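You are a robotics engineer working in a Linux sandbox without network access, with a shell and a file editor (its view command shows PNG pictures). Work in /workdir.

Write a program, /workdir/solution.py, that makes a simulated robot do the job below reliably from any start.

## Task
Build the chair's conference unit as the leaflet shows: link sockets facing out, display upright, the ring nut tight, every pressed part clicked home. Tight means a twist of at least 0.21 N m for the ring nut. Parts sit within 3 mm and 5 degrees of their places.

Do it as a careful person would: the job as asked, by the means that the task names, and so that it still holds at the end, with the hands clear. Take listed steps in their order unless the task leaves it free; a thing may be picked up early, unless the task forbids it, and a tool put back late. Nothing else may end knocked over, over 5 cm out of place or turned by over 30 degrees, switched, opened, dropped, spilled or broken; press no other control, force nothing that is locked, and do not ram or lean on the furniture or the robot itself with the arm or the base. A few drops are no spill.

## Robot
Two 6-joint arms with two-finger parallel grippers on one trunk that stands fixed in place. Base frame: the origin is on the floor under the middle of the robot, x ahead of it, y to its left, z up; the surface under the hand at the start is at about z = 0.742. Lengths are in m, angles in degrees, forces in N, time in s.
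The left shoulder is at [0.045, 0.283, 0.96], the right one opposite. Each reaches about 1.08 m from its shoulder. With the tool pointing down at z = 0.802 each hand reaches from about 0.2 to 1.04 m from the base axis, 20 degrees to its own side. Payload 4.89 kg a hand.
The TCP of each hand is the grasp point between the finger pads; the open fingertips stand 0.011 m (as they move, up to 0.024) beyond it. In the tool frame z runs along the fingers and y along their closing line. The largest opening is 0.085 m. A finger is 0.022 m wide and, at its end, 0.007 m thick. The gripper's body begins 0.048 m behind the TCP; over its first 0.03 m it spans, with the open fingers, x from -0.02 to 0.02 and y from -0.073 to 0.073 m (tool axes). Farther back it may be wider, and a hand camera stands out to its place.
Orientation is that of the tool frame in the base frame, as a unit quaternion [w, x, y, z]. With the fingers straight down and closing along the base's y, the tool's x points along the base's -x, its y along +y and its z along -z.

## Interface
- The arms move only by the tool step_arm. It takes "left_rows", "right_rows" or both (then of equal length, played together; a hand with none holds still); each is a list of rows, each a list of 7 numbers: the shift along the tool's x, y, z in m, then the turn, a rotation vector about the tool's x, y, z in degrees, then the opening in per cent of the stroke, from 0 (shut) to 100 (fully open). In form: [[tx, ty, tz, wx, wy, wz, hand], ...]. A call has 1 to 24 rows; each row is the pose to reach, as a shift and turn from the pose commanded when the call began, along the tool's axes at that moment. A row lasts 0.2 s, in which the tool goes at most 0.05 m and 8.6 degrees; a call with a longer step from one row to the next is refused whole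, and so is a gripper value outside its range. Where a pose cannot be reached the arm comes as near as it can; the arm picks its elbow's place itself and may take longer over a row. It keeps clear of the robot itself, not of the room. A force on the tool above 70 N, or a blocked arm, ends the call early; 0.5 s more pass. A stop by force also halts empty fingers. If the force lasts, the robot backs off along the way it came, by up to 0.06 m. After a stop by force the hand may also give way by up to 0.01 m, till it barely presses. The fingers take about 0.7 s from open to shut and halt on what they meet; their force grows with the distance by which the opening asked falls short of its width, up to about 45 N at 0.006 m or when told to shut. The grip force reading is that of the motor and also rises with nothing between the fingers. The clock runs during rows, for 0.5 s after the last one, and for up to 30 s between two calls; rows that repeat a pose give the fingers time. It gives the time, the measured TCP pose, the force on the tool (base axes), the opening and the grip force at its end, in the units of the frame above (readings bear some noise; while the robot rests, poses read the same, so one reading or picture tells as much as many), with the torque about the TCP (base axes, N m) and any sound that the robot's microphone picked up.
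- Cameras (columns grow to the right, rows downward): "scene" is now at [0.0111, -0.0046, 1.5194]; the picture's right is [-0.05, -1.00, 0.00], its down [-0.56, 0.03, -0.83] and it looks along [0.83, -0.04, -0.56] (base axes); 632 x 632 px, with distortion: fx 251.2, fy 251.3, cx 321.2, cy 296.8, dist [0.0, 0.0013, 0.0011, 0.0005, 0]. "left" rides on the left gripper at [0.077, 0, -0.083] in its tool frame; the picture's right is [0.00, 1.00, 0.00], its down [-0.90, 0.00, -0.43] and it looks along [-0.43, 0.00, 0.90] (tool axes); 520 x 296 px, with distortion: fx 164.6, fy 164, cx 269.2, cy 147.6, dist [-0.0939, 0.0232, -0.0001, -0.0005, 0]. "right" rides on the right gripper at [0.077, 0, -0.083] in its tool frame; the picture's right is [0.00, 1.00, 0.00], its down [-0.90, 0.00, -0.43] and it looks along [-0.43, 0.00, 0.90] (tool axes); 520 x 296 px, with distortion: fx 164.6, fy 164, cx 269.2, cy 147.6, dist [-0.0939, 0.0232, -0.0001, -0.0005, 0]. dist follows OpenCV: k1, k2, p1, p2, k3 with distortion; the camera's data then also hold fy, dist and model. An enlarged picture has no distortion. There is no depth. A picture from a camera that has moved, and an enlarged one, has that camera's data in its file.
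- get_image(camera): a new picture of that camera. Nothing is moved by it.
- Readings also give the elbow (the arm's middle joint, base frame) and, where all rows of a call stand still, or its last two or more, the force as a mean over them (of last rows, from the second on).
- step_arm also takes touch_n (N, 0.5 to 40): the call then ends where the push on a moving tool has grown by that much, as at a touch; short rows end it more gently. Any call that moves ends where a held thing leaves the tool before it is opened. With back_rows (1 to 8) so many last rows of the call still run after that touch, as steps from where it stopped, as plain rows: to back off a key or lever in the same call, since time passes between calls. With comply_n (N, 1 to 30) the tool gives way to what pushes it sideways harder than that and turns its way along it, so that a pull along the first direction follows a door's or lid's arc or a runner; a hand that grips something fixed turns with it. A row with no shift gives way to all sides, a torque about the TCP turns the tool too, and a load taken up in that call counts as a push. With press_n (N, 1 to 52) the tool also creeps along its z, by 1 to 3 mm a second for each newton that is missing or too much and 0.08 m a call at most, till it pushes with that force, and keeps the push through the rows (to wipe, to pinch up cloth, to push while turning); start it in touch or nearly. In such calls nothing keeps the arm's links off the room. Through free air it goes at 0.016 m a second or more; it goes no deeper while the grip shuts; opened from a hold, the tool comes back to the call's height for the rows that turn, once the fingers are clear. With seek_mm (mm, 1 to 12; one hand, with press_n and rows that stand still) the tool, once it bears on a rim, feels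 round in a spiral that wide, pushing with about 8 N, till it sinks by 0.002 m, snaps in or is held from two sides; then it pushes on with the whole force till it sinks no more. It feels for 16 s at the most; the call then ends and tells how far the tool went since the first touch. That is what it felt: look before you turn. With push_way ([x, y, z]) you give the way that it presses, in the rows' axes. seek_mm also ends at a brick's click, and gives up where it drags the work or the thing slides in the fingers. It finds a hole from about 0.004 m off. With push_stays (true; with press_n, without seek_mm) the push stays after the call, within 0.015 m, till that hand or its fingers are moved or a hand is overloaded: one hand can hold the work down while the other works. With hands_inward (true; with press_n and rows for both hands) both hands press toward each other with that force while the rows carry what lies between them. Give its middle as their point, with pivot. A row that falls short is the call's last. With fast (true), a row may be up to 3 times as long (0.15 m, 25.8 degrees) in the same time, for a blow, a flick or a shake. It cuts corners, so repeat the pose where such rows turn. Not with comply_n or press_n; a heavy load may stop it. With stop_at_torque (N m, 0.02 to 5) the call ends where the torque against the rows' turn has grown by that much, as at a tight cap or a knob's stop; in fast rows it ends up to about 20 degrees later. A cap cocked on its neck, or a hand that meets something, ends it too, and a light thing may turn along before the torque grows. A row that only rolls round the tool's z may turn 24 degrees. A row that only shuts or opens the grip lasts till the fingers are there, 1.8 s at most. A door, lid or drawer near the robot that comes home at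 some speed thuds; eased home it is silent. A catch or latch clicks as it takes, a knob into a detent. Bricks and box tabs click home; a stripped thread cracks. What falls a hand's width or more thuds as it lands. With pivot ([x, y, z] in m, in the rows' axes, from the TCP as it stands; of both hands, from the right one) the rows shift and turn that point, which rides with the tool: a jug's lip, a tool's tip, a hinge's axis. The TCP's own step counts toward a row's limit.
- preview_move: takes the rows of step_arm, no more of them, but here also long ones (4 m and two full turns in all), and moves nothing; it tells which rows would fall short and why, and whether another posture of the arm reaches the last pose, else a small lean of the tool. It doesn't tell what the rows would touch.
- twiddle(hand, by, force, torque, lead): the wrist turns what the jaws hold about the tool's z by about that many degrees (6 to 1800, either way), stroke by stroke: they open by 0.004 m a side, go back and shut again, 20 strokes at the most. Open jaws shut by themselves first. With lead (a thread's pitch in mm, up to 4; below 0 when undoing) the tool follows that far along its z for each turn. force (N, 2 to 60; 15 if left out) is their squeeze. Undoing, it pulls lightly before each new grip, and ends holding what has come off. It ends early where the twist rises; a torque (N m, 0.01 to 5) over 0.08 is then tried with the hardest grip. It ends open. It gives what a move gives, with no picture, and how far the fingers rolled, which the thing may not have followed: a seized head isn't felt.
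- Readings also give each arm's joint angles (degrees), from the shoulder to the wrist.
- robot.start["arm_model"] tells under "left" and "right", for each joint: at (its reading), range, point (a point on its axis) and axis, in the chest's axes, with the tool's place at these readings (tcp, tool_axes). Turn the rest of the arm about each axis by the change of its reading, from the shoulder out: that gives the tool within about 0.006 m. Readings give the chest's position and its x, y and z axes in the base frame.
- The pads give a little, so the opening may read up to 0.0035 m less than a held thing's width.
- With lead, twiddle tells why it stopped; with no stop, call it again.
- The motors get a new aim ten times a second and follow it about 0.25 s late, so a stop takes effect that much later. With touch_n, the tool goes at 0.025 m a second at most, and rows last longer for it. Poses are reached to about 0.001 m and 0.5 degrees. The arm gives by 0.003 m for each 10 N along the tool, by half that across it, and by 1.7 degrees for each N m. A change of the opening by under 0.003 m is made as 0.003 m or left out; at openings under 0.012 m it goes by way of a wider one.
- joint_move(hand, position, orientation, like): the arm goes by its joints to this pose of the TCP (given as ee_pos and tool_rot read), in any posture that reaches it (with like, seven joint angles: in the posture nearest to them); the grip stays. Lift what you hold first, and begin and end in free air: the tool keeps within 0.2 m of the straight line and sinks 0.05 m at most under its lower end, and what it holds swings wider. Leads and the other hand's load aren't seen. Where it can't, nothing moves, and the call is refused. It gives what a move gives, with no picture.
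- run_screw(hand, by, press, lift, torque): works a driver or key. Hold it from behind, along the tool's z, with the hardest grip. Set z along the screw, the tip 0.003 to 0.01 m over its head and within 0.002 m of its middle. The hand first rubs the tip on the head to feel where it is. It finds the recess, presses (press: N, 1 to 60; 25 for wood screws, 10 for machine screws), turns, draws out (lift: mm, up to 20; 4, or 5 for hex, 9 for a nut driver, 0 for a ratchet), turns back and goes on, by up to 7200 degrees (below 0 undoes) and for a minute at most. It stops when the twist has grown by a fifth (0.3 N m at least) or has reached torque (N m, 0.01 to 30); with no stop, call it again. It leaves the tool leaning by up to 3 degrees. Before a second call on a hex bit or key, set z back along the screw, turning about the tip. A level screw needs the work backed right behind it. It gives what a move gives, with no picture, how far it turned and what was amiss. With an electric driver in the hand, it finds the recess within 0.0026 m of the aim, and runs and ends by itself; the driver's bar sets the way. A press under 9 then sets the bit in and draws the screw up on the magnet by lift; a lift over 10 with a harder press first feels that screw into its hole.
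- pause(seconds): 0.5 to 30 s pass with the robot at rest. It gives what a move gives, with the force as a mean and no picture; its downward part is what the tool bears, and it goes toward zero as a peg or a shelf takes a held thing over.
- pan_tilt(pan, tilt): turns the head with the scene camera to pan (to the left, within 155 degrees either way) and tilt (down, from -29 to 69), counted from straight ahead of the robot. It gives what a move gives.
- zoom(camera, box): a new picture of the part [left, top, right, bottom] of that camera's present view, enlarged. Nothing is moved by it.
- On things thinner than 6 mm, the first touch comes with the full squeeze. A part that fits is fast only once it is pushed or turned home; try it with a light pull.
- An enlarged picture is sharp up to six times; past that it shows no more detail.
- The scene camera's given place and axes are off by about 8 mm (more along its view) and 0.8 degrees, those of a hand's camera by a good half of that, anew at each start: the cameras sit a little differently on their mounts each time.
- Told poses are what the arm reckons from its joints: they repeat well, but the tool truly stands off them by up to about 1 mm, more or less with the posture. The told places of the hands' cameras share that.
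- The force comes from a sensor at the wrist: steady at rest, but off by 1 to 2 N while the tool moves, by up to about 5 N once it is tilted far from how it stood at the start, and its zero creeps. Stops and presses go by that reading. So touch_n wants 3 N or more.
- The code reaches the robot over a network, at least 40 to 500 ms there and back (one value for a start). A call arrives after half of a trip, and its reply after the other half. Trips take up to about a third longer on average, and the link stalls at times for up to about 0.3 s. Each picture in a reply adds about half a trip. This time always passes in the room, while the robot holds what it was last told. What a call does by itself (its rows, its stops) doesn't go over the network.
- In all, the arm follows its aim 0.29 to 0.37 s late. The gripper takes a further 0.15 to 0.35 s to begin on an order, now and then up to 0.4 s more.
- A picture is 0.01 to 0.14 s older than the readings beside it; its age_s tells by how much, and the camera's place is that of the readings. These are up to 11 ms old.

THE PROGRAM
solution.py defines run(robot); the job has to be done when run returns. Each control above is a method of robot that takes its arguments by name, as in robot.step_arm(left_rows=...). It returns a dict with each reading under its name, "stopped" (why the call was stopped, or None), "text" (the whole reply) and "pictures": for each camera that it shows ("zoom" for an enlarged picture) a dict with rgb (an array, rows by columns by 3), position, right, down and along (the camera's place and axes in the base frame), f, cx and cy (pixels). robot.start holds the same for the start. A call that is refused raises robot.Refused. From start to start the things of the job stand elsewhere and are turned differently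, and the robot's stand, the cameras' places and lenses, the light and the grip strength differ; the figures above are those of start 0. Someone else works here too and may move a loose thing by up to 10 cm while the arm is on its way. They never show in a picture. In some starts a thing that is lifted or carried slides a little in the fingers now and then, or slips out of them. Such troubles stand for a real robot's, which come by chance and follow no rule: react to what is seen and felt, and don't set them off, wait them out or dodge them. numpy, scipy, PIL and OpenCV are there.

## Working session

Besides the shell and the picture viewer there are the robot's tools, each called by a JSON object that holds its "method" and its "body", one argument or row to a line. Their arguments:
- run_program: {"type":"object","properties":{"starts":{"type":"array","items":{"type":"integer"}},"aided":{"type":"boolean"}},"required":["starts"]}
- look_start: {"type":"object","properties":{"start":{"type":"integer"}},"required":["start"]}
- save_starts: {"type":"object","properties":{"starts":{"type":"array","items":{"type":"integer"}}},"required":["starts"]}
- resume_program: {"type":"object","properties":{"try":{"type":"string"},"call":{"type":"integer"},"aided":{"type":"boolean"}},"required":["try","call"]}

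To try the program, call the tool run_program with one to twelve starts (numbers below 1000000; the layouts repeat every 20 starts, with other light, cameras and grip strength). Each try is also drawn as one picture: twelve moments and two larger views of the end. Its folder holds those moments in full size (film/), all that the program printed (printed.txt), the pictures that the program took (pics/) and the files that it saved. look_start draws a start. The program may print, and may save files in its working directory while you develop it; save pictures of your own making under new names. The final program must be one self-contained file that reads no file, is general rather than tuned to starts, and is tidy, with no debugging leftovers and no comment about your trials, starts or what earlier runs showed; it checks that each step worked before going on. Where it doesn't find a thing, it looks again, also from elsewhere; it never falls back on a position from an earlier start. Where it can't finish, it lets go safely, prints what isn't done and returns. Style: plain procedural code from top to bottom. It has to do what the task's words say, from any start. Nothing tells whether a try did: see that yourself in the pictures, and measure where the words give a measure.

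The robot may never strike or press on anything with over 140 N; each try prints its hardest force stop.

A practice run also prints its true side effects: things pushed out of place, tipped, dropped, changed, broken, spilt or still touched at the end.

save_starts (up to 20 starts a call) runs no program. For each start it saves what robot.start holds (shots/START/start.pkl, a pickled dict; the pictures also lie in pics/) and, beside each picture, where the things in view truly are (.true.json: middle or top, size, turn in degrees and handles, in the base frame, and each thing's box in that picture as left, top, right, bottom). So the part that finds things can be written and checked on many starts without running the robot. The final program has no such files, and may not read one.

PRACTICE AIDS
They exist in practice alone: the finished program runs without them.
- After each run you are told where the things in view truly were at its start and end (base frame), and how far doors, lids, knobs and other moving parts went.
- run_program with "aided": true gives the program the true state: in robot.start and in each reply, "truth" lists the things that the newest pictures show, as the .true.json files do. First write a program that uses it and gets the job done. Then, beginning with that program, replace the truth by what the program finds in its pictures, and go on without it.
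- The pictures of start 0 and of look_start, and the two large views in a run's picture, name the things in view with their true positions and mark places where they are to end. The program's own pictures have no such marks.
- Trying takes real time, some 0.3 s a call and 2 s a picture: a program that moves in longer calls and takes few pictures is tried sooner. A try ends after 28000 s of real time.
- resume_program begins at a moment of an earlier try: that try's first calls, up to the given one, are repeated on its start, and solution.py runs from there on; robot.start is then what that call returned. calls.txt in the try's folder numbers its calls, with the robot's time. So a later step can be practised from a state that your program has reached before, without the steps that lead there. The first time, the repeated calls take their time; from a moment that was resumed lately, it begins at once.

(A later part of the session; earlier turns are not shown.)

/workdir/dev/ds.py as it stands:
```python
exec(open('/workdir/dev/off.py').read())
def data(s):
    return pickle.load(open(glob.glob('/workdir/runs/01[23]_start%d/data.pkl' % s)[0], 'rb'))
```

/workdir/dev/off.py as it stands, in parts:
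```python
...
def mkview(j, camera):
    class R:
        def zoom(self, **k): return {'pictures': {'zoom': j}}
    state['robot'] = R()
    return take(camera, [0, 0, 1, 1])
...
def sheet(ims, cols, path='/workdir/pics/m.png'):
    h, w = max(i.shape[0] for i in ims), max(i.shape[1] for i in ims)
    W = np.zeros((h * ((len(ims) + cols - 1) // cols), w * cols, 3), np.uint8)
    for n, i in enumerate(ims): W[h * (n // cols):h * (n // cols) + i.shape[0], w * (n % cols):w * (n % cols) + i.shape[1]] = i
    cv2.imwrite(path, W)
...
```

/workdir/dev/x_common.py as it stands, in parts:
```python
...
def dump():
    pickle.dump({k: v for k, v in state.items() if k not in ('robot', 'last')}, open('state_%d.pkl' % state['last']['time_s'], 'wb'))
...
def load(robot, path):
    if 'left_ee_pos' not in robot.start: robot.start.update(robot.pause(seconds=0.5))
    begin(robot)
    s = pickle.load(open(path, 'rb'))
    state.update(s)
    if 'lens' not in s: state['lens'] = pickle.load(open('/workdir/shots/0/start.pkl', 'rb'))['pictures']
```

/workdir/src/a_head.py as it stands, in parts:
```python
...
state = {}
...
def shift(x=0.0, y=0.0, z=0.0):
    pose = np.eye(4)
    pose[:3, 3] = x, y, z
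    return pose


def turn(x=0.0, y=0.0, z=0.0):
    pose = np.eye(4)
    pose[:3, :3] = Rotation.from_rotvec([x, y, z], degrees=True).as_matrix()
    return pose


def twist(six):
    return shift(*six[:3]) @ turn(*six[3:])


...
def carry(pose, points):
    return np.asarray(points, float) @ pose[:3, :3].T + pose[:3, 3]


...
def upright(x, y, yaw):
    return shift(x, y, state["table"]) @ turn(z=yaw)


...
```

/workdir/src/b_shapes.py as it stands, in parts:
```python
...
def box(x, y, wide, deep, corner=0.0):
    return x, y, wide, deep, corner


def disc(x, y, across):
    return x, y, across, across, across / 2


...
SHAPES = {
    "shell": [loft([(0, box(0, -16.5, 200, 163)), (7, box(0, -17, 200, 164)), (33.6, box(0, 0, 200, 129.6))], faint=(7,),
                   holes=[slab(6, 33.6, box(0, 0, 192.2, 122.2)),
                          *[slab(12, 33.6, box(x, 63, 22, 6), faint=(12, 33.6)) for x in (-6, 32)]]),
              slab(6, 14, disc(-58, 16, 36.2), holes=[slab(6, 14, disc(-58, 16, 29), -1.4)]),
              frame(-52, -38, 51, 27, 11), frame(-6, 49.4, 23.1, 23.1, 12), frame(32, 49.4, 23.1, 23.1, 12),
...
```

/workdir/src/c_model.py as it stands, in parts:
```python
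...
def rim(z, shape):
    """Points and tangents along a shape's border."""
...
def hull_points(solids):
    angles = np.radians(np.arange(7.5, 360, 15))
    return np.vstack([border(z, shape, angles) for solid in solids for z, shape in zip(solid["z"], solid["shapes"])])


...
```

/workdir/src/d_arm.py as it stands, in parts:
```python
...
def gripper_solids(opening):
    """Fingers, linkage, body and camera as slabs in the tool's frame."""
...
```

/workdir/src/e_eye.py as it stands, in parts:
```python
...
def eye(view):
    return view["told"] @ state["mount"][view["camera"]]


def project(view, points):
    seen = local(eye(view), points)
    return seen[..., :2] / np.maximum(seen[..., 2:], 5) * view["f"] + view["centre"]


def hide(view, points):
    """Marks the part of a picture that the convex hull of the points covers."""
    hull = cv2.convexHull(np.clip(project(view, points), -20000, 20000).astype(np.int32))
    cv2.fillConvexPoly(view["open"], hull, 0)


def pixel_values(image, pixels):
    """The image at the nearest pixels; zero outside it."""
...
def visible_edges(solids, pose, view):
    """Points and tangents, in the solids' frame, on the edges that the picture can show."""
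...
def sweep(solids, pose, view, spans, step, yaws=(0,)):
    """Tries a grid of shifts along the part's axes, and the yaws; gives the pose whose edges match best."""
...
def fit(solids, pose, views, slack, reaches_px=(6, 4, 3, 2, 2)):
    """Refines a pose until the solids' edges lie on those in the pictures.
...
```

View /workdir/pics/m.png

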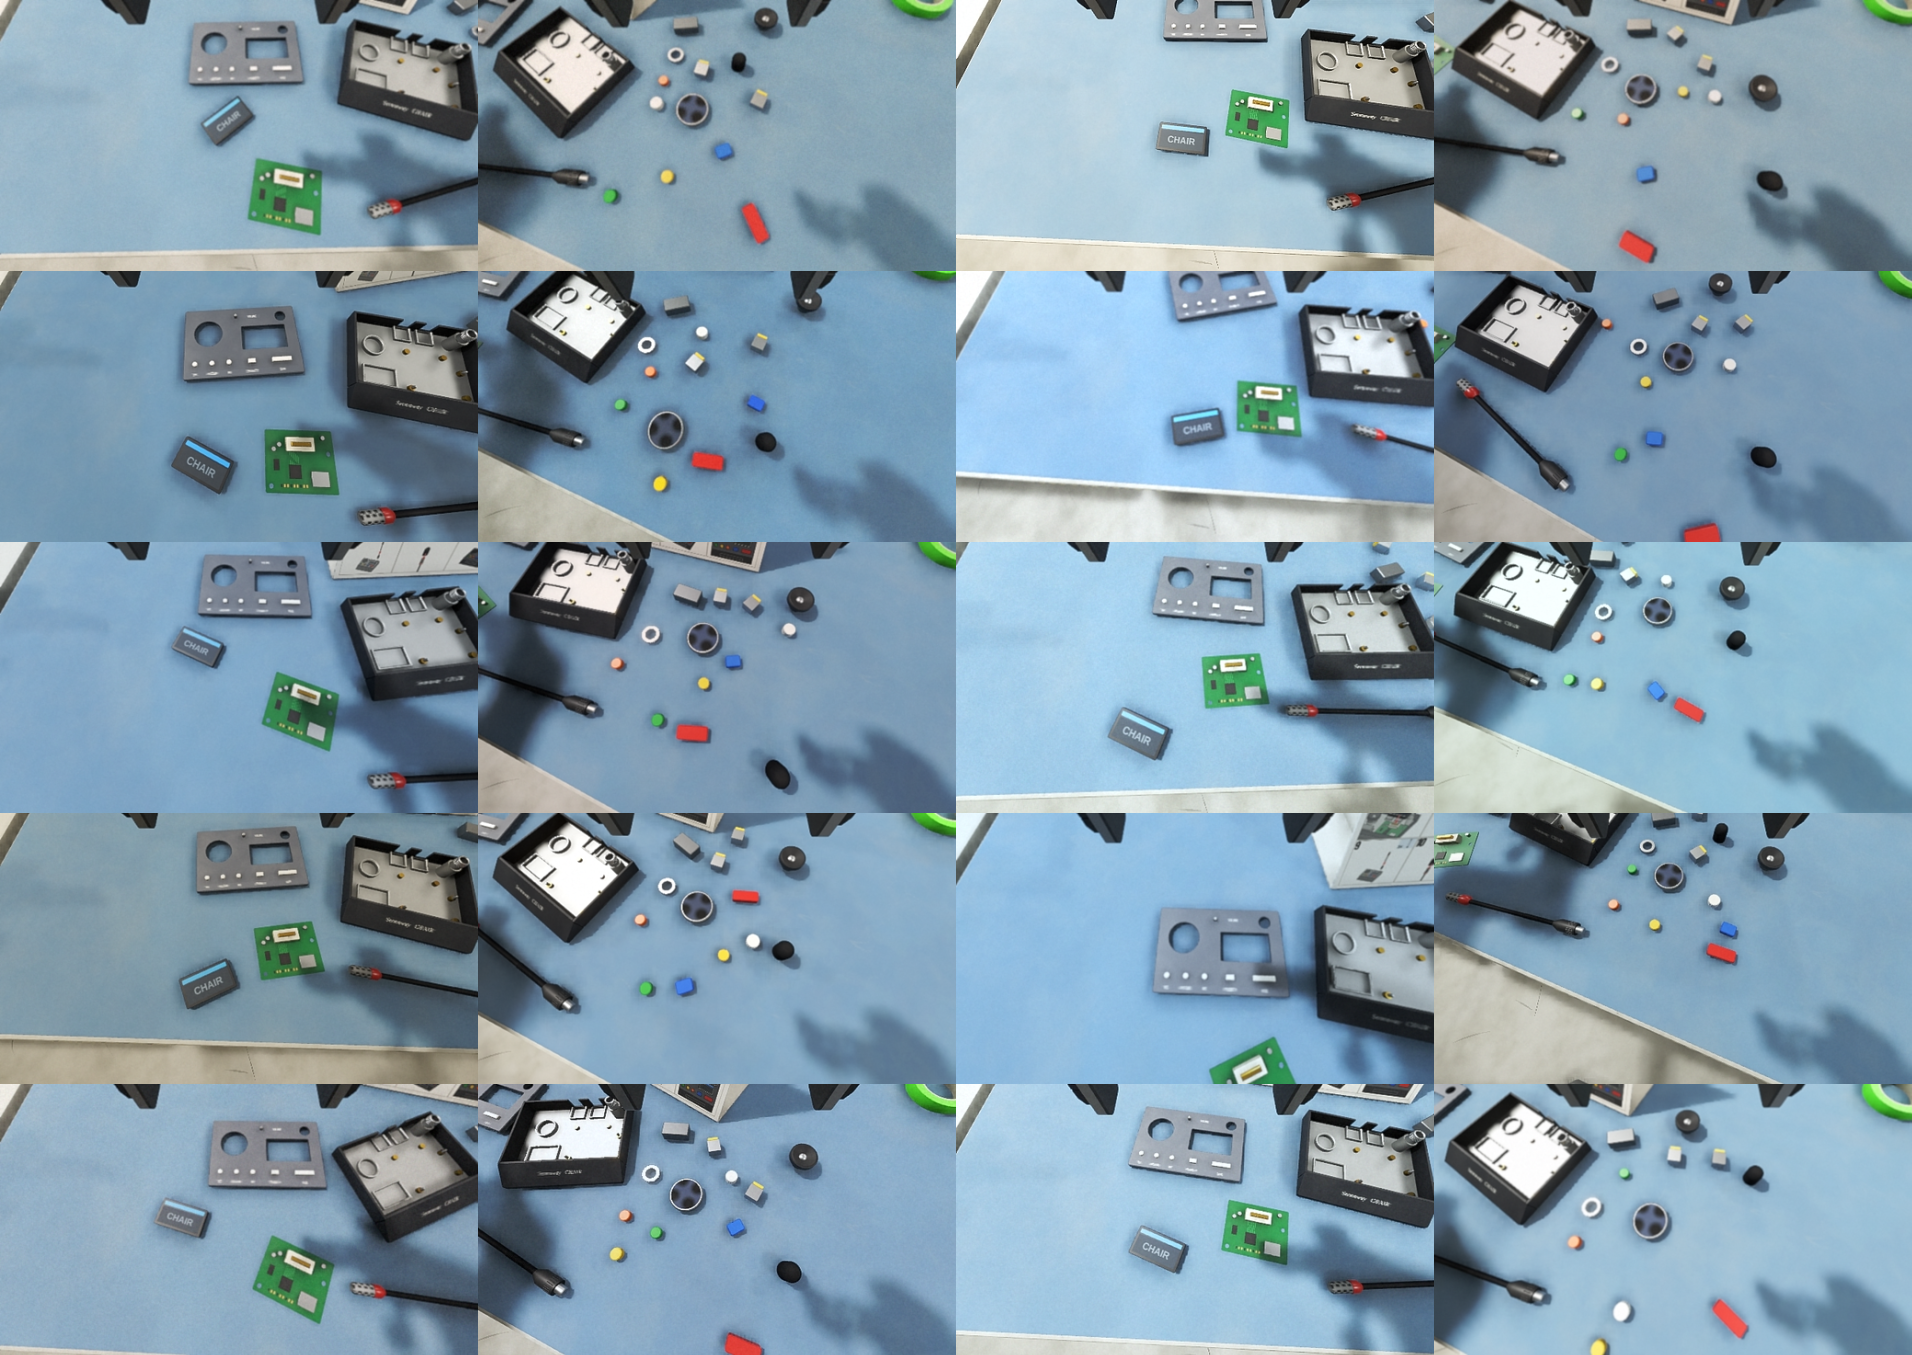

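View /workdir/pics/m2.png

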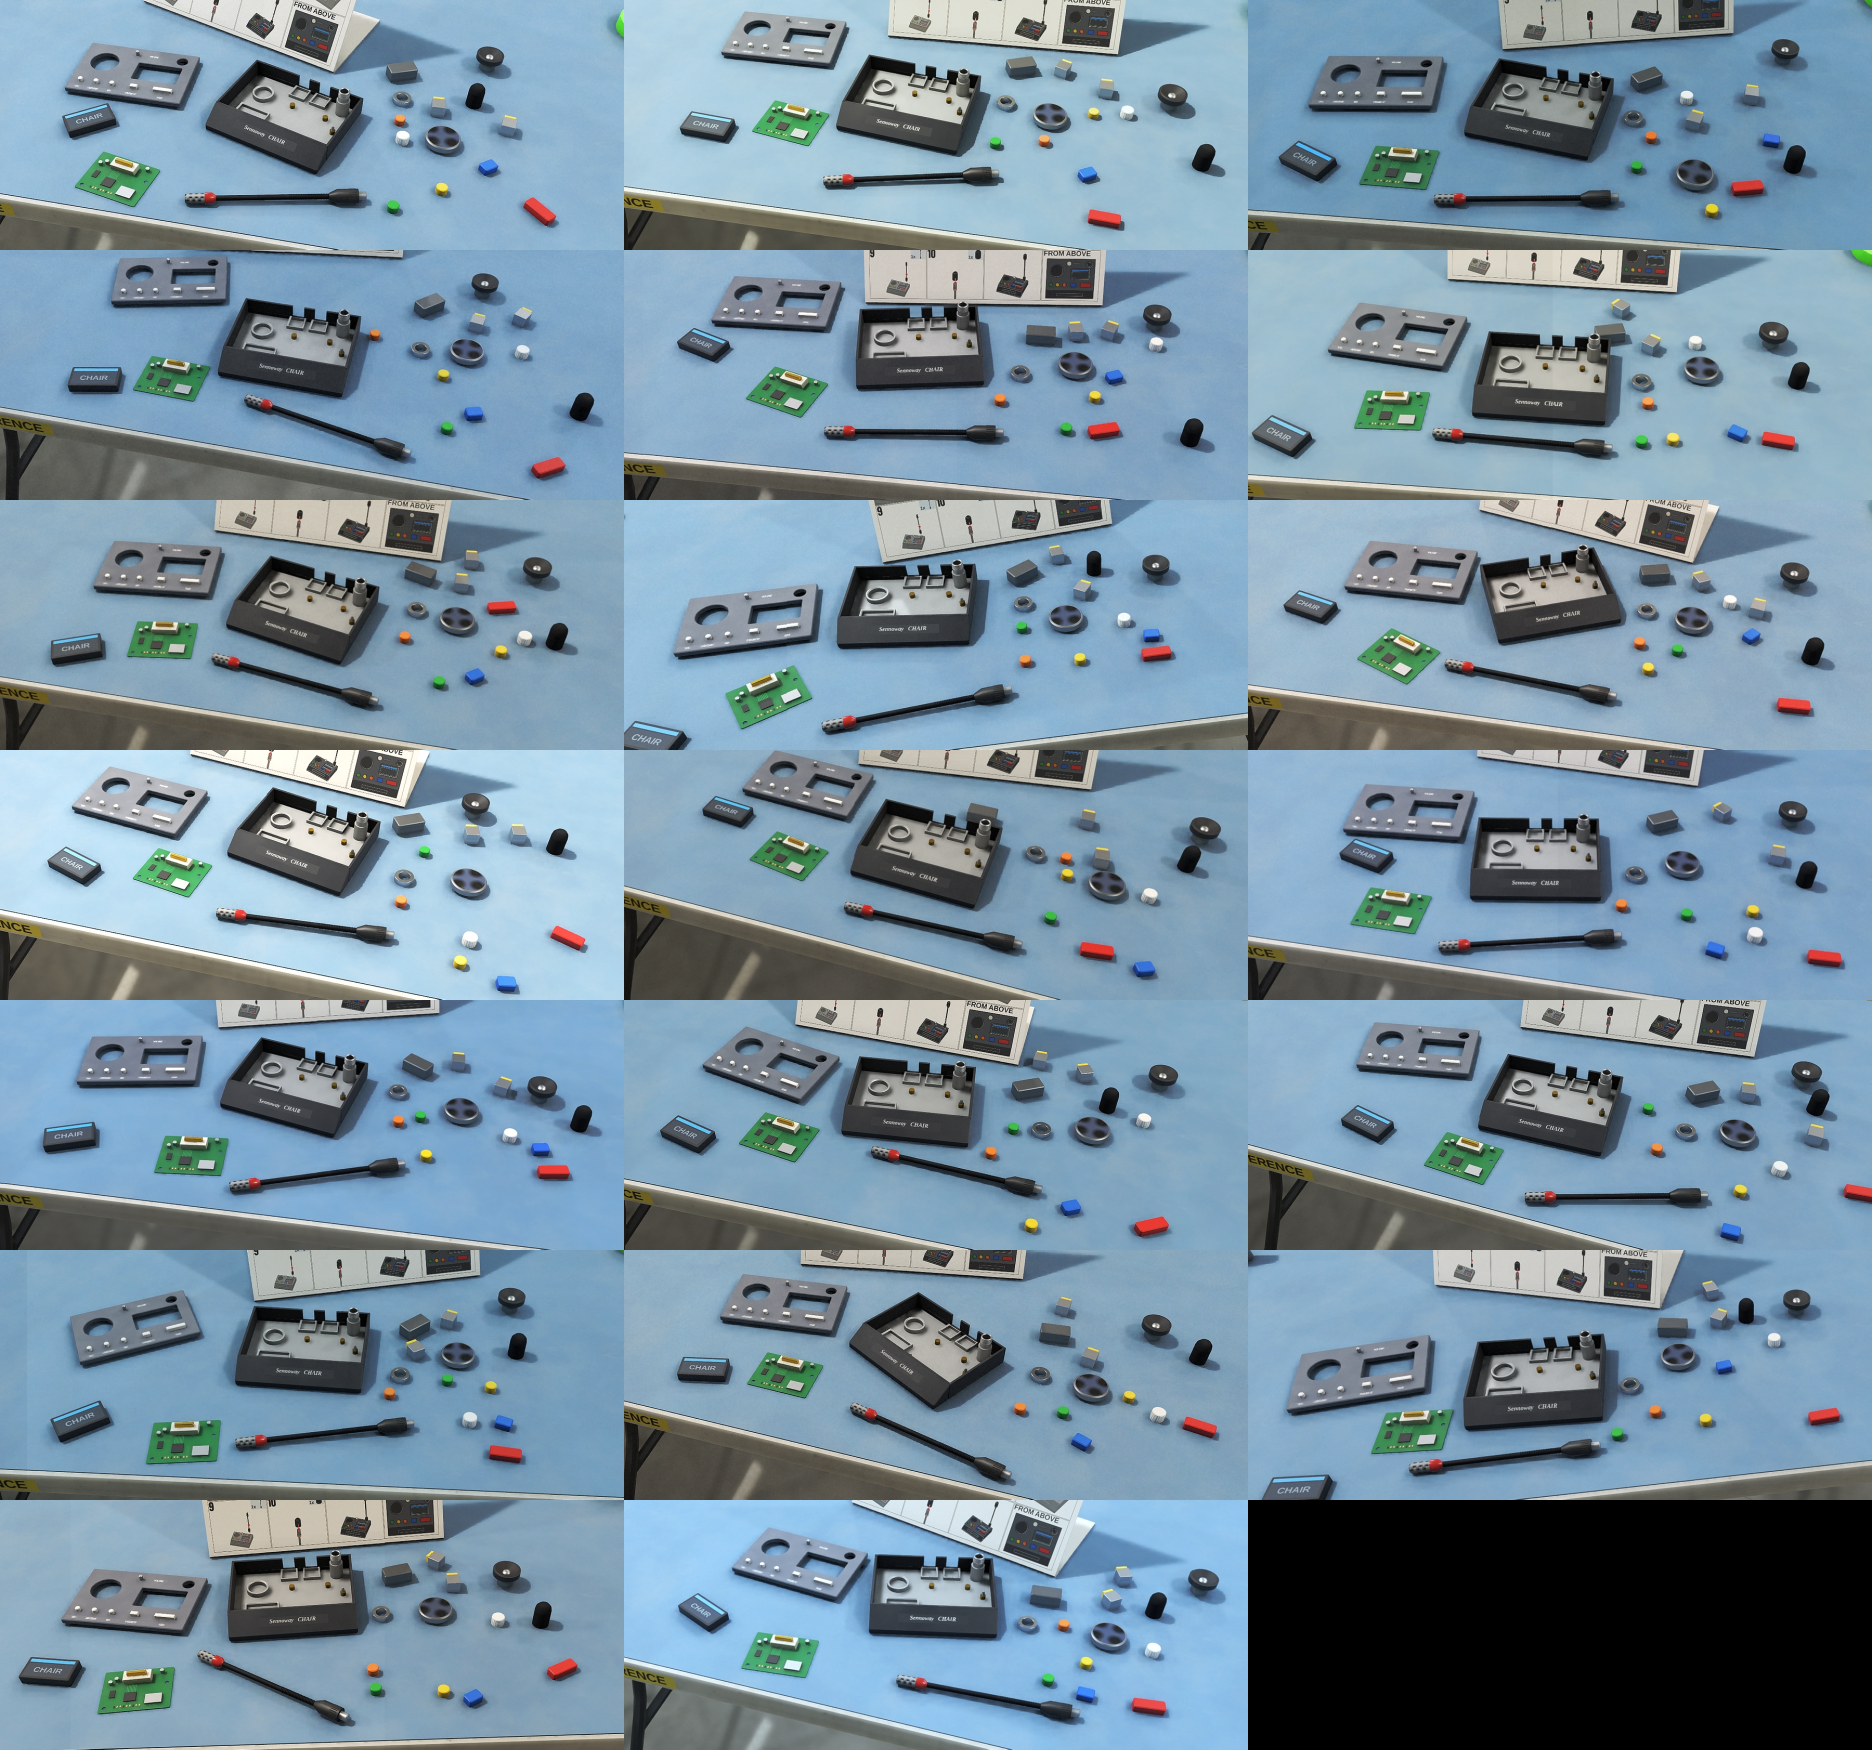

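```bash
cd /workdir; cat >> dev/ds.py <<'EOF'
TN = {"unit shell": "shell", "steel ballast": "ballast", "main board": "board", "link socket block": "socket", "loudspeaker driver": "driver",
      "top cover": "cover", "display module": "display", "ring nut": "nut", "speaker grille": "grille", "green vote key": "green key",
      "yellow vote key": "yellow key", "orange vote key": "orange key", "blue priority key": "blue key", "red talk key": "red key", "volume knob": "knob",
      "short gooseneck": "gooseneck", "foam windshield": "foam"}
def truth(D):
    out = []
    for t in D['truth'].values():
        n = TN.get(t['name'])
        if not n: continue
        p = shift(1000 * t["centre"][0], 1000 * t["centre"][1], 742) @ turn(z=t["yaw"])
        if n == "shell": p = p @ shift(y=16.7)
        if n == "socket": p = p @ shift(y=-2.5)
        if n == 'gooseneck': p = p @ shift(z=9.2) @ turn(y=90.4) @ shift(z=-131) @ turn(z=-90)
        if not any(m == n and np.linalg.norm((q - p)[:3, 3]) < 5 for m, q in out): out.append((n, p))
    return out
def stitched(pics):
    f = pics[0]['f']; c = np.max([[p['cx'] / p['f'], p['cy'] / p['f']] for p in pics], axis=0) * f
    size = np.max([(632 - np.array([p['cx'], p['cy']])) / p['f'] for p in pics], axis=0) * f + c
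    rgb = np.zeros((int(size[1]), int(size[0]), 3), np.uint8)
    for p in pics:
        k = f / p['f']
        cv2.warpAffine(p['rgb'], np.array([[k, 0, c[0] - k * p['cx']], [0, k, c[1] - k * p['cy']]]), rgb.shape[1::-1], rgb, cv2.INTER_CUBIC, cv2.BORDER_TRANSPARENT)
    return dict(pics[0], rgb=rgb, cx=c[0], cy=c[1])
def views(s):
    D = data(s)
    state.update(table=742.0, mount={c: np.eye(4) for c in ('left', 'right', 'scene')}, lens=D['lens'], shoulder=D['shoulder'])
    V = [mkview(stitched([p for t, c, p in D['pics'][:4]]), 'scene')] + [mkview(p, c) for t, c, p in D['pics'][4:]]
    for v in V[1:]:
        for solid in gripper_solids(85):
            if solid["shapes"][0, 0] == 0: hide(v, carry(v["tool"], hull_points([solid])))
    import os
    if os.path.exists('/workdir/dev/mounts.pkl'): state['mount'] = pickle.load(open('/workdir/dev/mounts.pkl', 'rb'))[s]
    return V, truth(D)
EOF
cat > dev/t11.py <<'EOF'
exec(open('/workdir/dev/ds.py').read())
import time
M={}
for s in range(20,40):
    V,T=views(s); out=[]
    for v in V:
        S=[]
        for n,p in T:
            if n not in ('shell','cover','board','display','red key','grille','driver'): continue
            if len(visible_edges(SHAPES[n],p,v)[0])<30: continue
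            q=sweep(SHAPES[n],p,v,(30,30,0),2)
            q,sh=fit(SHAPES[n],q,[v],[5,5,0,0,0,2])
            if sh>0.55: S.append((p[:3,3]+[0,0,8],project(v,q[:3,3]+[0,0,8])))
        def mis(x):
            state['mount'][v['camera']]=twist(x)
            return np.concatenate([project(v,a)-b for a,b in S]+[x/[8,8,12,1,1,1]])
        r=least_squares(mis,np.zeros(6),loss='soft_l1'); mis(r.x)
        out.append('%s n%d %s %.1f'%(v['camera'][0],len(S),r.x.round(1),np.abs(r.fun[:-6]).max()))
    print(s,*out); M[s]=dict(state['mount'])
pickle.dump(M,open('/workdir/dev/mounts.pkl','wb'))
EOF
time python3 dev/t11.py
```

```text
20 s n7 [ 6.8 -0.8 -4.8  0.2  0.7 -0.2] 0.7 l n4 [-2.5  0.5  5.6 -0.2  0.2 -0. ] 0.5 r n5 [-3.2  2.  -3.9 -0.4 -0.3  0.2] 1.2
21 s n7 [ 1.8 -6.  -8.5  0.   0.8  0.2] 1.7 l n4 [ 0.4 -4.6 -1.7  0.1  0.5  0.1] 0.4 r n5 [-0.9  0.1 -3.8  0.1 -0.2 -0.2] 1.5
22 s n7 [ 2.7  0.9  2.1 -0.2  0.1  0. ] 0.4 l n4 [-4.7 -2.6  8.7 -0.2 -0.1 -0.4] 0.8 r n5 [-3.   1.8 -1.2 -0.2  0.1  0.2] 0.6
23 s n7 [-0.1 -2.7 -7.5 -0.8  0.5 -0. ] 0.6 l n4 [ 5.2  1.2  0.8  0.3  0.1 -0.1] 1.2 r n5 [-0.5  1.3 -5.4  0.   0.2 -0.6] 0.3
24 s n7 [-1.6  2.1 -5.7 -0.2  0.1  0.2] 0.6 l n4 [-1.9  0.4  7.6  0.2  0.1 -0. ] 0.6 r n5 [ 6.3 -1.5 -1.2  0.3  0.1 -0.1] 0.4
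25 s n7 [-5.3 -6.9  9.8 -0.   0.2  1.3] 0.6 l n4 [-3.1 -0.9 -1.5  0.  -0.2 -0.2] 0.2 r n5 [-2.3  0.3 -8.8  0.1 -0.6 -0. ] 0.9
26 s n7 [  2.7  -3.6 -13.8  -0.1  -0.7   0.4] 2.0 l n4 [ 0.8 -4.2  1.1  0.1 -0.   0.1] 0.4 r n5 [ 1.5  1.   9.7 -0.   0.2 -0.4] 0.2
27 s n7 [ 0.   1.3  4.8  0.3  0.3 -0.5] 0.7 l n3 [ 4.2  2.3 -0.2 -0.3  0.2  0. ] 0.2 r n5 [ 6.5  3.1 -3.   0.2  0.1 -0.2] 1.1
28 s n7 [ 1.6 -1.5 -6.  -0.2 -0.2  0.1] 0.8 l n4 [-0.3  1.8  0.1 -0.   0.2  0.1] 0.3 r n5 [ 5.   5.1  2.4  0.1  0.3 -0.2] 0.7
29 s n7 [-3.5 -2.3  6.1 -0.3 -0.1 -0.8] 1.1 l n4 [ 1.5  1.8 -0.4 -0.4  0.2 -0.3] 0.3 r n5 [-0.7  1.4  5.  -0.4  0.   0.1] 0.6
30 s n7 [-0.1  1.3  4.9 -0.6 -0.1 -0.9] 1.6 l n4 [-3.1 -0.8  3.8  0.  -0.2 -0. ] 0.1 r n5 [2.2 0.2 6.3 0.1 0.1 0.2] 0.3
31 s n7 [ 2.1 -7.2 20.8  0.2  0.4  0.3] 0.7 l n4 [  0.4   2.3 -15.1   0.3  -0.3  -0.1] 1.5 r n5 [ 3.4  1.2 -3.5  0.1  0.  -0.1] 0.4
32 s n7 [ 5.9  2.4  6.8  0.5  0.2 -0.1] 0.8 l n4 [ 4.2  6.  -6.   0.3 -0.1  0. ] 2.2 r n5 [ 3.4  5.2 -6.2 -0.1 -0.1 -0.2] 0.6
33 s n7 [ 7.5 -3.8  5.   0.3  0.6 -0. ] 1.0 l n4 [  6.2  -5.9 -11.2   0.6   0.6   0.1] 0.3 r n5 [ 2.4  7.1 -3.8  0.2 -0.2  0.5] 1.0
34 s n7 [-1.9 -8.5 -3.1  0.  -0.4  0.6] 0.8 l n4 [ 0.7  0.6 -0.3  0.1  0.1 -0.5] 0.2 r n5 [-0.3  3.4  2.2 -0.2 -0.3 -0.3] 0.3
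35 s n7 [-3.9 -1.1  2.3  0.2 -0.5  0.4] 0.5 l n4 [ 3.4  5.7  7.6  0.6 -0.   0.4] 1.4 r n4 [-2.9  1.4  1.8  0.1 -0.2 -0.6] 0.4
36 s n7 [-1.6 -3.9 -9.5 -0.3 -0.2 -0. ] 0.9 l n4 [ 1.   0.7 12.6 -0.5  0.2 -0.3] 0.7 r n5 [ 0.6 -2.4 -5.7  0.1 -0.2  0.1] 0.6
37 s n7 [ 0.7 -1.   6.2 -0.5 -1.1 -0.4] 1.0 l n4 [  1.7  -1.5 -10.1   0.5  -0.4  -0.1] 0.7 r n5 [ 2.9  0.1 -2.3  0.1  0.2  0. ] 1.2
38 s n7 [0.9 1.4 1.  0.  0.3 0.2] 0.9 l n4 [-1.  -1.  -5.7  0.3 -0.1 -0.4] 0.3 r n5 [-6.8 -1.3  1.3  0.2 -0.3  0.1] 0.4
39 s n7 [-5.4 -3.9  5.7 -0.  -0.5 -0.5] 0.8 l n4 [ 0.3 -2.6  6.3 -0.2 -0.1 -0.7] 0.6 r n5 [-5.8 -0.5  1.4  0.2  0.3  0. ] 0.6
real	0m24.596s
user	0m23.812s
sys	0m1.164s
```

```bash
cd /workdir; cat > dev/t12.py <<'EOF'
exec(open('/workdir/dev/ds.py').read())
def hsv(view):
    rgb=view['smooth']
    h=cv2.cvtColor(rgb,cv2.COLOR_RGB2HSV)
    m=(np.abs(h[...,0]-205)<25)&(h[...,1]>0.12)&(h[...,2]>60)
    mat=np.median(rgb[m],axis=0)
    return cv2.cvtColor((rgb*np.array([125,165,205])/mat).astype(np.float32),cv2.COLOR_RGB2HSV),mat
P={'shell':[('front',20,box(0,-82,180,1)),('floor',6,box(30,-10,30,30))],'driver':[('top',29,disc(0,0,34)),('dome',26,disc(0,0,4))],'ballast':[('top',22,box(0,0,36,16))],
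'socket':[('top',20,box(0,-1,14,14)),('strip',20,box(0,13.5,12,0.1))],'board':[('pcb',2,box(0,0,92,72)),('conn',11,box(0,15,34,0.1))],'display':[('top',14,box(0,-4,68,26)),('bar',14,box(0,14,60,1))],
'cover':[('top',12,box(0,0,188,118))],'grille':[('top',14,disc(0,0,34)),('mid',14,disc(0,0,6))],'nut':[('top',10,disc(0,0,24))],'knob':[('top',15,disc(0,0,11))],'red key':[('top',12,box(0,0,34,10))],'blue key':[('top',12,box(0,0,16,10))],
'orange key':[('top',12,disc(0,0,9))],'yellow key':[('top',12,disc(0,0,9))],'green key':[('top',12,disc(0,0,9)),('mat',0,disc(0,0,50))]}
R={}
for s in range(20,40):
    V,T=views(s)
    for v in V:
        H,mat=hsv(v)
        if s<26: print(mat,end=' ')
        for n,p in T:
            for tag,z,sh in P.get(n,[]):
                px=project(v,carry(p,rim(z,sh)[:,:3]))
                if pixel_values(v['open'],px).min()>0: R.setdefault((n,tag,v['camera']=='scene'),[]).append(pixel_values(H,px))
print()
for k in sorted(R):
    a=np.vstack(R[k]); a[:,0]=(a[:,0]+60)%360-60; q=np.percentile(a,[2,15,50,85,98],axis=0)
    print('%-11s%-6s%s'%(k[0],k[1],'S' if k[2] else 'h'),'H',q[:,0].round().astype(int),'S',(100*q[:,1]).round().astype(int),'V',q[:,2].round().astype(int))
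EOF
time python3 dev/t12.py
```

```text
[144.26 182.11 209.49] [149.89 180.62 198.9 ] [136.55 164.64 180.04] [155.11 190.96 209.32] [178.53 207.16 221.91] [147.03 169.43 181.34] [109.43 152.35 182.29] [114.43 150.93 175.78] [113.6  153.93 182.51] [125.08 164.18 196.4 ] [157.11 204.89 245.54] [120.9  152.26 178.42] [132.44 167.21 196.07] [128.82 166.78 197.56] [124.31 154.67 180.15] [149.04 181.96 198.45] [160.67 203.67 231.9 ] [146.24 191.83 214.38] 
ballast    top   h H [209 212 215 220 235] S [ 4 10 12 17 20] V [119 157 178 202 219]
ballast    top   S H [201 209 215 220 239] S [ 4  8 12 15 19] V [ 90  92 103 114 134]
blue key   top   h H [216 217 219 220 223] S [69 73 74 76 78] V [224 234 239 247 254]
blue key   top   S H [215 217 219 220 223] S [71 74 77 78 80] V [222 232 237 241 250]
board      conn  h H [ 32  71 187 206 213] S [ 2  3  5 12 21] V [153 186 218 231 244]
board      conn  S H [ 22 160 200 212 233] S [ 1  2  4 10 19] V [207 217 229 240 250]
board      pcb   h H [139 141 144 149 160] S [34 52 58 62 65] V [ 74  99 126 134 140]
board      pcb   S H [ 44 139 141 146 204] S [ 8 52 56 60 63] V [121 133 142 152 231]
cover      top   h H [215 217 219 222 229] S [12 17 21 24 27] V [130 142 153 165 198]
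cover      top   S H [216 218 220 223 230] S [12 17 19 21 23] V [141 148 157 168 187]
display    bar   h H [195 202 204 206 207] S [38 44 54 62 69] V [198 228 243 256 281]
display    bar   S H [198 201 204 205 206] S [42 50 58 64 70] V [222 246 256 266 283]
display    top   h H [208 211 216 220 226] S [12 18 24 37 50] V [ 72  85 103 131 149]
display    top   S H [209 214 217 221 229] S [10 17 23 35 47] V [ 82  89 100 112 122]
driver     dome  h H [209 213 217 221 260] S [ 4  9 10 14 17] V [158 175 198 214 230]
driver     dome  S H [209 212 217 221 252] S [ 4  9 11 14 17] V [133 151 172 197 236]
driver     top   h H [209 215 220 227 250] S [ 5  8 11 15 18] V [56 59 65 76 85]
driver     top   S H [210 215 221 233 260] S [ 4  7 11 14 17] V [57 62 66 75 84]
green key  mat   h H [209 209 210 211 211] S [37 38 39 40 42] V [179 199 204 207 209]
green key  mat   S H [209 209 210 211 211] S [37 39 40 41 43] V [178 196 201 204 207]
green key  top   h H [126 128 132 146 174] S [21 31 51 61 64] V [180 195 203 219 230]
green key  top   S H [125 126 128 129 131] S [65 66 68 68 69] V [182 184 187 190 193]
grille     mid   h H [221 222 224 226 230] S [27 33 37 40 42] V [112 119 127 134 142]
grille     mid   S H [221 222 224 226 228] S [28 35 39 42 43] V [110 116 123 133 138]
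grille     top   h H [213 220 224 227 242] S [ 5 12 27 36 40] V [ 40  45  75 116 131]
grille     top   S H [206 218 223 227 242] S [ 4 11 28 38 42] V [ 35  39  68 114 130]
knob       top   h H [-56 202 215 222 279] S [ 2  5  8 14 21] V [224 247 256 263 279]
knob       top   S H [-45 211 217 228 285] S [ 2  5  9 16 21] V [223 248 252 257 268]
nut        top   h H [-32 207 216 222 289] S [ 2  7 12 17 23] V [157 231 256 270 284]
nut        top   S H [195 205 211 218 240] S [ 3  6 11 15 20] V [ 85 101 111 127 139]
orange key top   h H [-12  19  23  27  30] S [ 6 20 31 45 55] V [185 210 234 248 279]
orange key top   S H [23 27 28 31 42] S [44 58 69 73 81] V [178 210 229 237 264]
red key    top   h H [-1  0  1  2  2] S [59 64 72 75 78] V [186 196 221 227 250]
red key    top   S H [-1  0  1  2  2] S [62 66 70 77 78] V [178 199 216 224 243]
shell      floor h H [-51 207 215 225 269] S [ 2  6 11 16 21] V [173 188 212 267 281]
shell      floor S H [204 209 214 219 265] S [ 2  7  9 13 16] V [171 180 189 194 202]
shell      front h H [206 212 218 225 236] S [ 6 11 16 21 25] V [ 27  47  54  99 131]
shell      front S H [209 214 219 226 240] S [ 5 11 15 18 21] V [ 54  60  68 111 156]
socket     strip h H [ 48  56  62  76 107] S [12 19 31 41 49] V [193 204 215 226 255]
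socket     strip S H [50 54 57 63 79] S [25 38 48 57 63] V [188 208 221 229 253]
socket     top   h H [200 212 216 223 251] S [ 3  7 11 15 18] V [171 181 199 230 266]
socket     top   S H [206 211 216 220 249] S [ 3  7 11 14 16] V [118 139 152 175 210]
yellow key top   h H [51 54 56 59 74] S [23 45 62 68 83] V [207 222 231 241 272]
yellow key top   S H [51 54 56 60 73] S [33 54 67 75 84] V [196 211 227 234 263]
real	0m2.830s
user	0m2.800s
sys	0m0.495s
```

```bash
cd /workdir; python3 - <<'EOF'
exec(open('/workdir/dev/ds.py').read())
ims=[]
for s in (20,28,39):
    D=data(s); r=D['raw']; print(s,r['f'],r['cx'],r['cy'],r['dist'])
    im=cv2.resize(r['rgb'][150:310,260:420,::-1],None,fx=4,fy=4,interpolation=cv2.INTER_CUBIC); ims.append(im)
sheet(ims,3)
print(set((t['name'],tuple(t['size'])) for s in range(20,40) for t in data(s)['truth'].values() if t['name'] not in TN))
for s in range(20,40):
    print(s,[(t['name'],t['centre'],t['yaw']) for t in data(s)['truth'].values() if t['name'] not in TN])
EOF
```

```text
20 277.1 321.2 296.8 [0. 0. 0. 0. 0.]
28 265.1 321.2 296.8 [0. 0. 0. 0. 0.]
39 308.3 321.2 296.8 [0. 0. 0. 0. 0.]
set()
20 []
21 []
22 []
23 []
24 []
25 []
26 []
27 []
28 []
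29 []
30 []
31 []
32 []
33 []
34 []
35 []
36 []
37 []
38 []
39 []
```

View /workdir/pics/m.png

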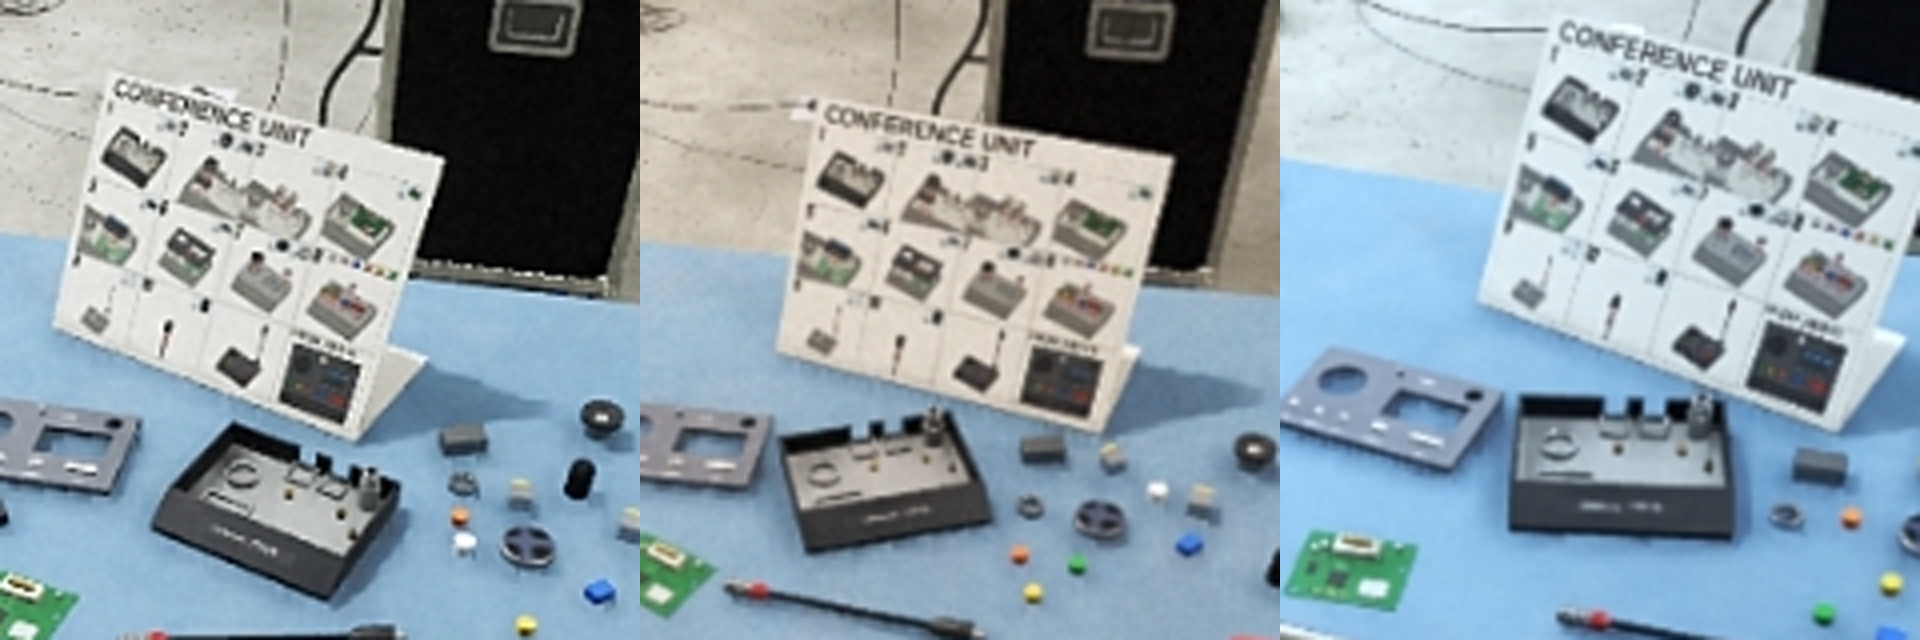

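```bash
cd /workdir; python3 - <<'EOF'
exec(open('/workdir/dev/ds.py').read())
for s,C in ((20,[(52,326),(358,441),(445,158),(108,70),(428,356)]),(28,[(778-640,350),(1102-640,434),(1174-640,157),(816-640,95),(1141-640,345)])):
    V,T=views(s); v=mkview(data(s)['raw'],'scene'); C=(np.array(C)+.5)/4-.5+[260,150]
    def mis(x):
        w,b,h,f=x[3:]
        return (project(v,carry(upright(*x[:3]),[(-w/2,0,0),(w/2,0,0),(w/2,b,h),(-w/2,b,h),(w/2,f,2)]))-C).ravel()
    r=least_squares(mis,[1050,100,-100,360,70,270,150]); print(r.x,np.abs(r.fun).max())
V,T=views(28); v=V[0]
p=upright(*r.x[:3]); w,b,h,f=r.x[3:]
X,S=np.meshgrid(np.arange(-200,200,.5),np.arange(110,-30,-.5))
P=np.dstack([X,S*b/h,S]); px=project(v,carry(p,P.reshape(-1,3))).reshape(*X.shape,2).astype(np.float32)
cv2.imwrite('pics/m.png',cv2.remap(v['rgb'][:,:,::-1],px,None,cv2.INTER_LINEAR))
EOF
```

```text
[1075.3   137.34 -116.67  425.01  150.15  261.34  187.67] 0.2935442207125334
[1066.66   49.9  -108.38  423.49  142.34  266.02  191.63] 0.37669298864989287
```

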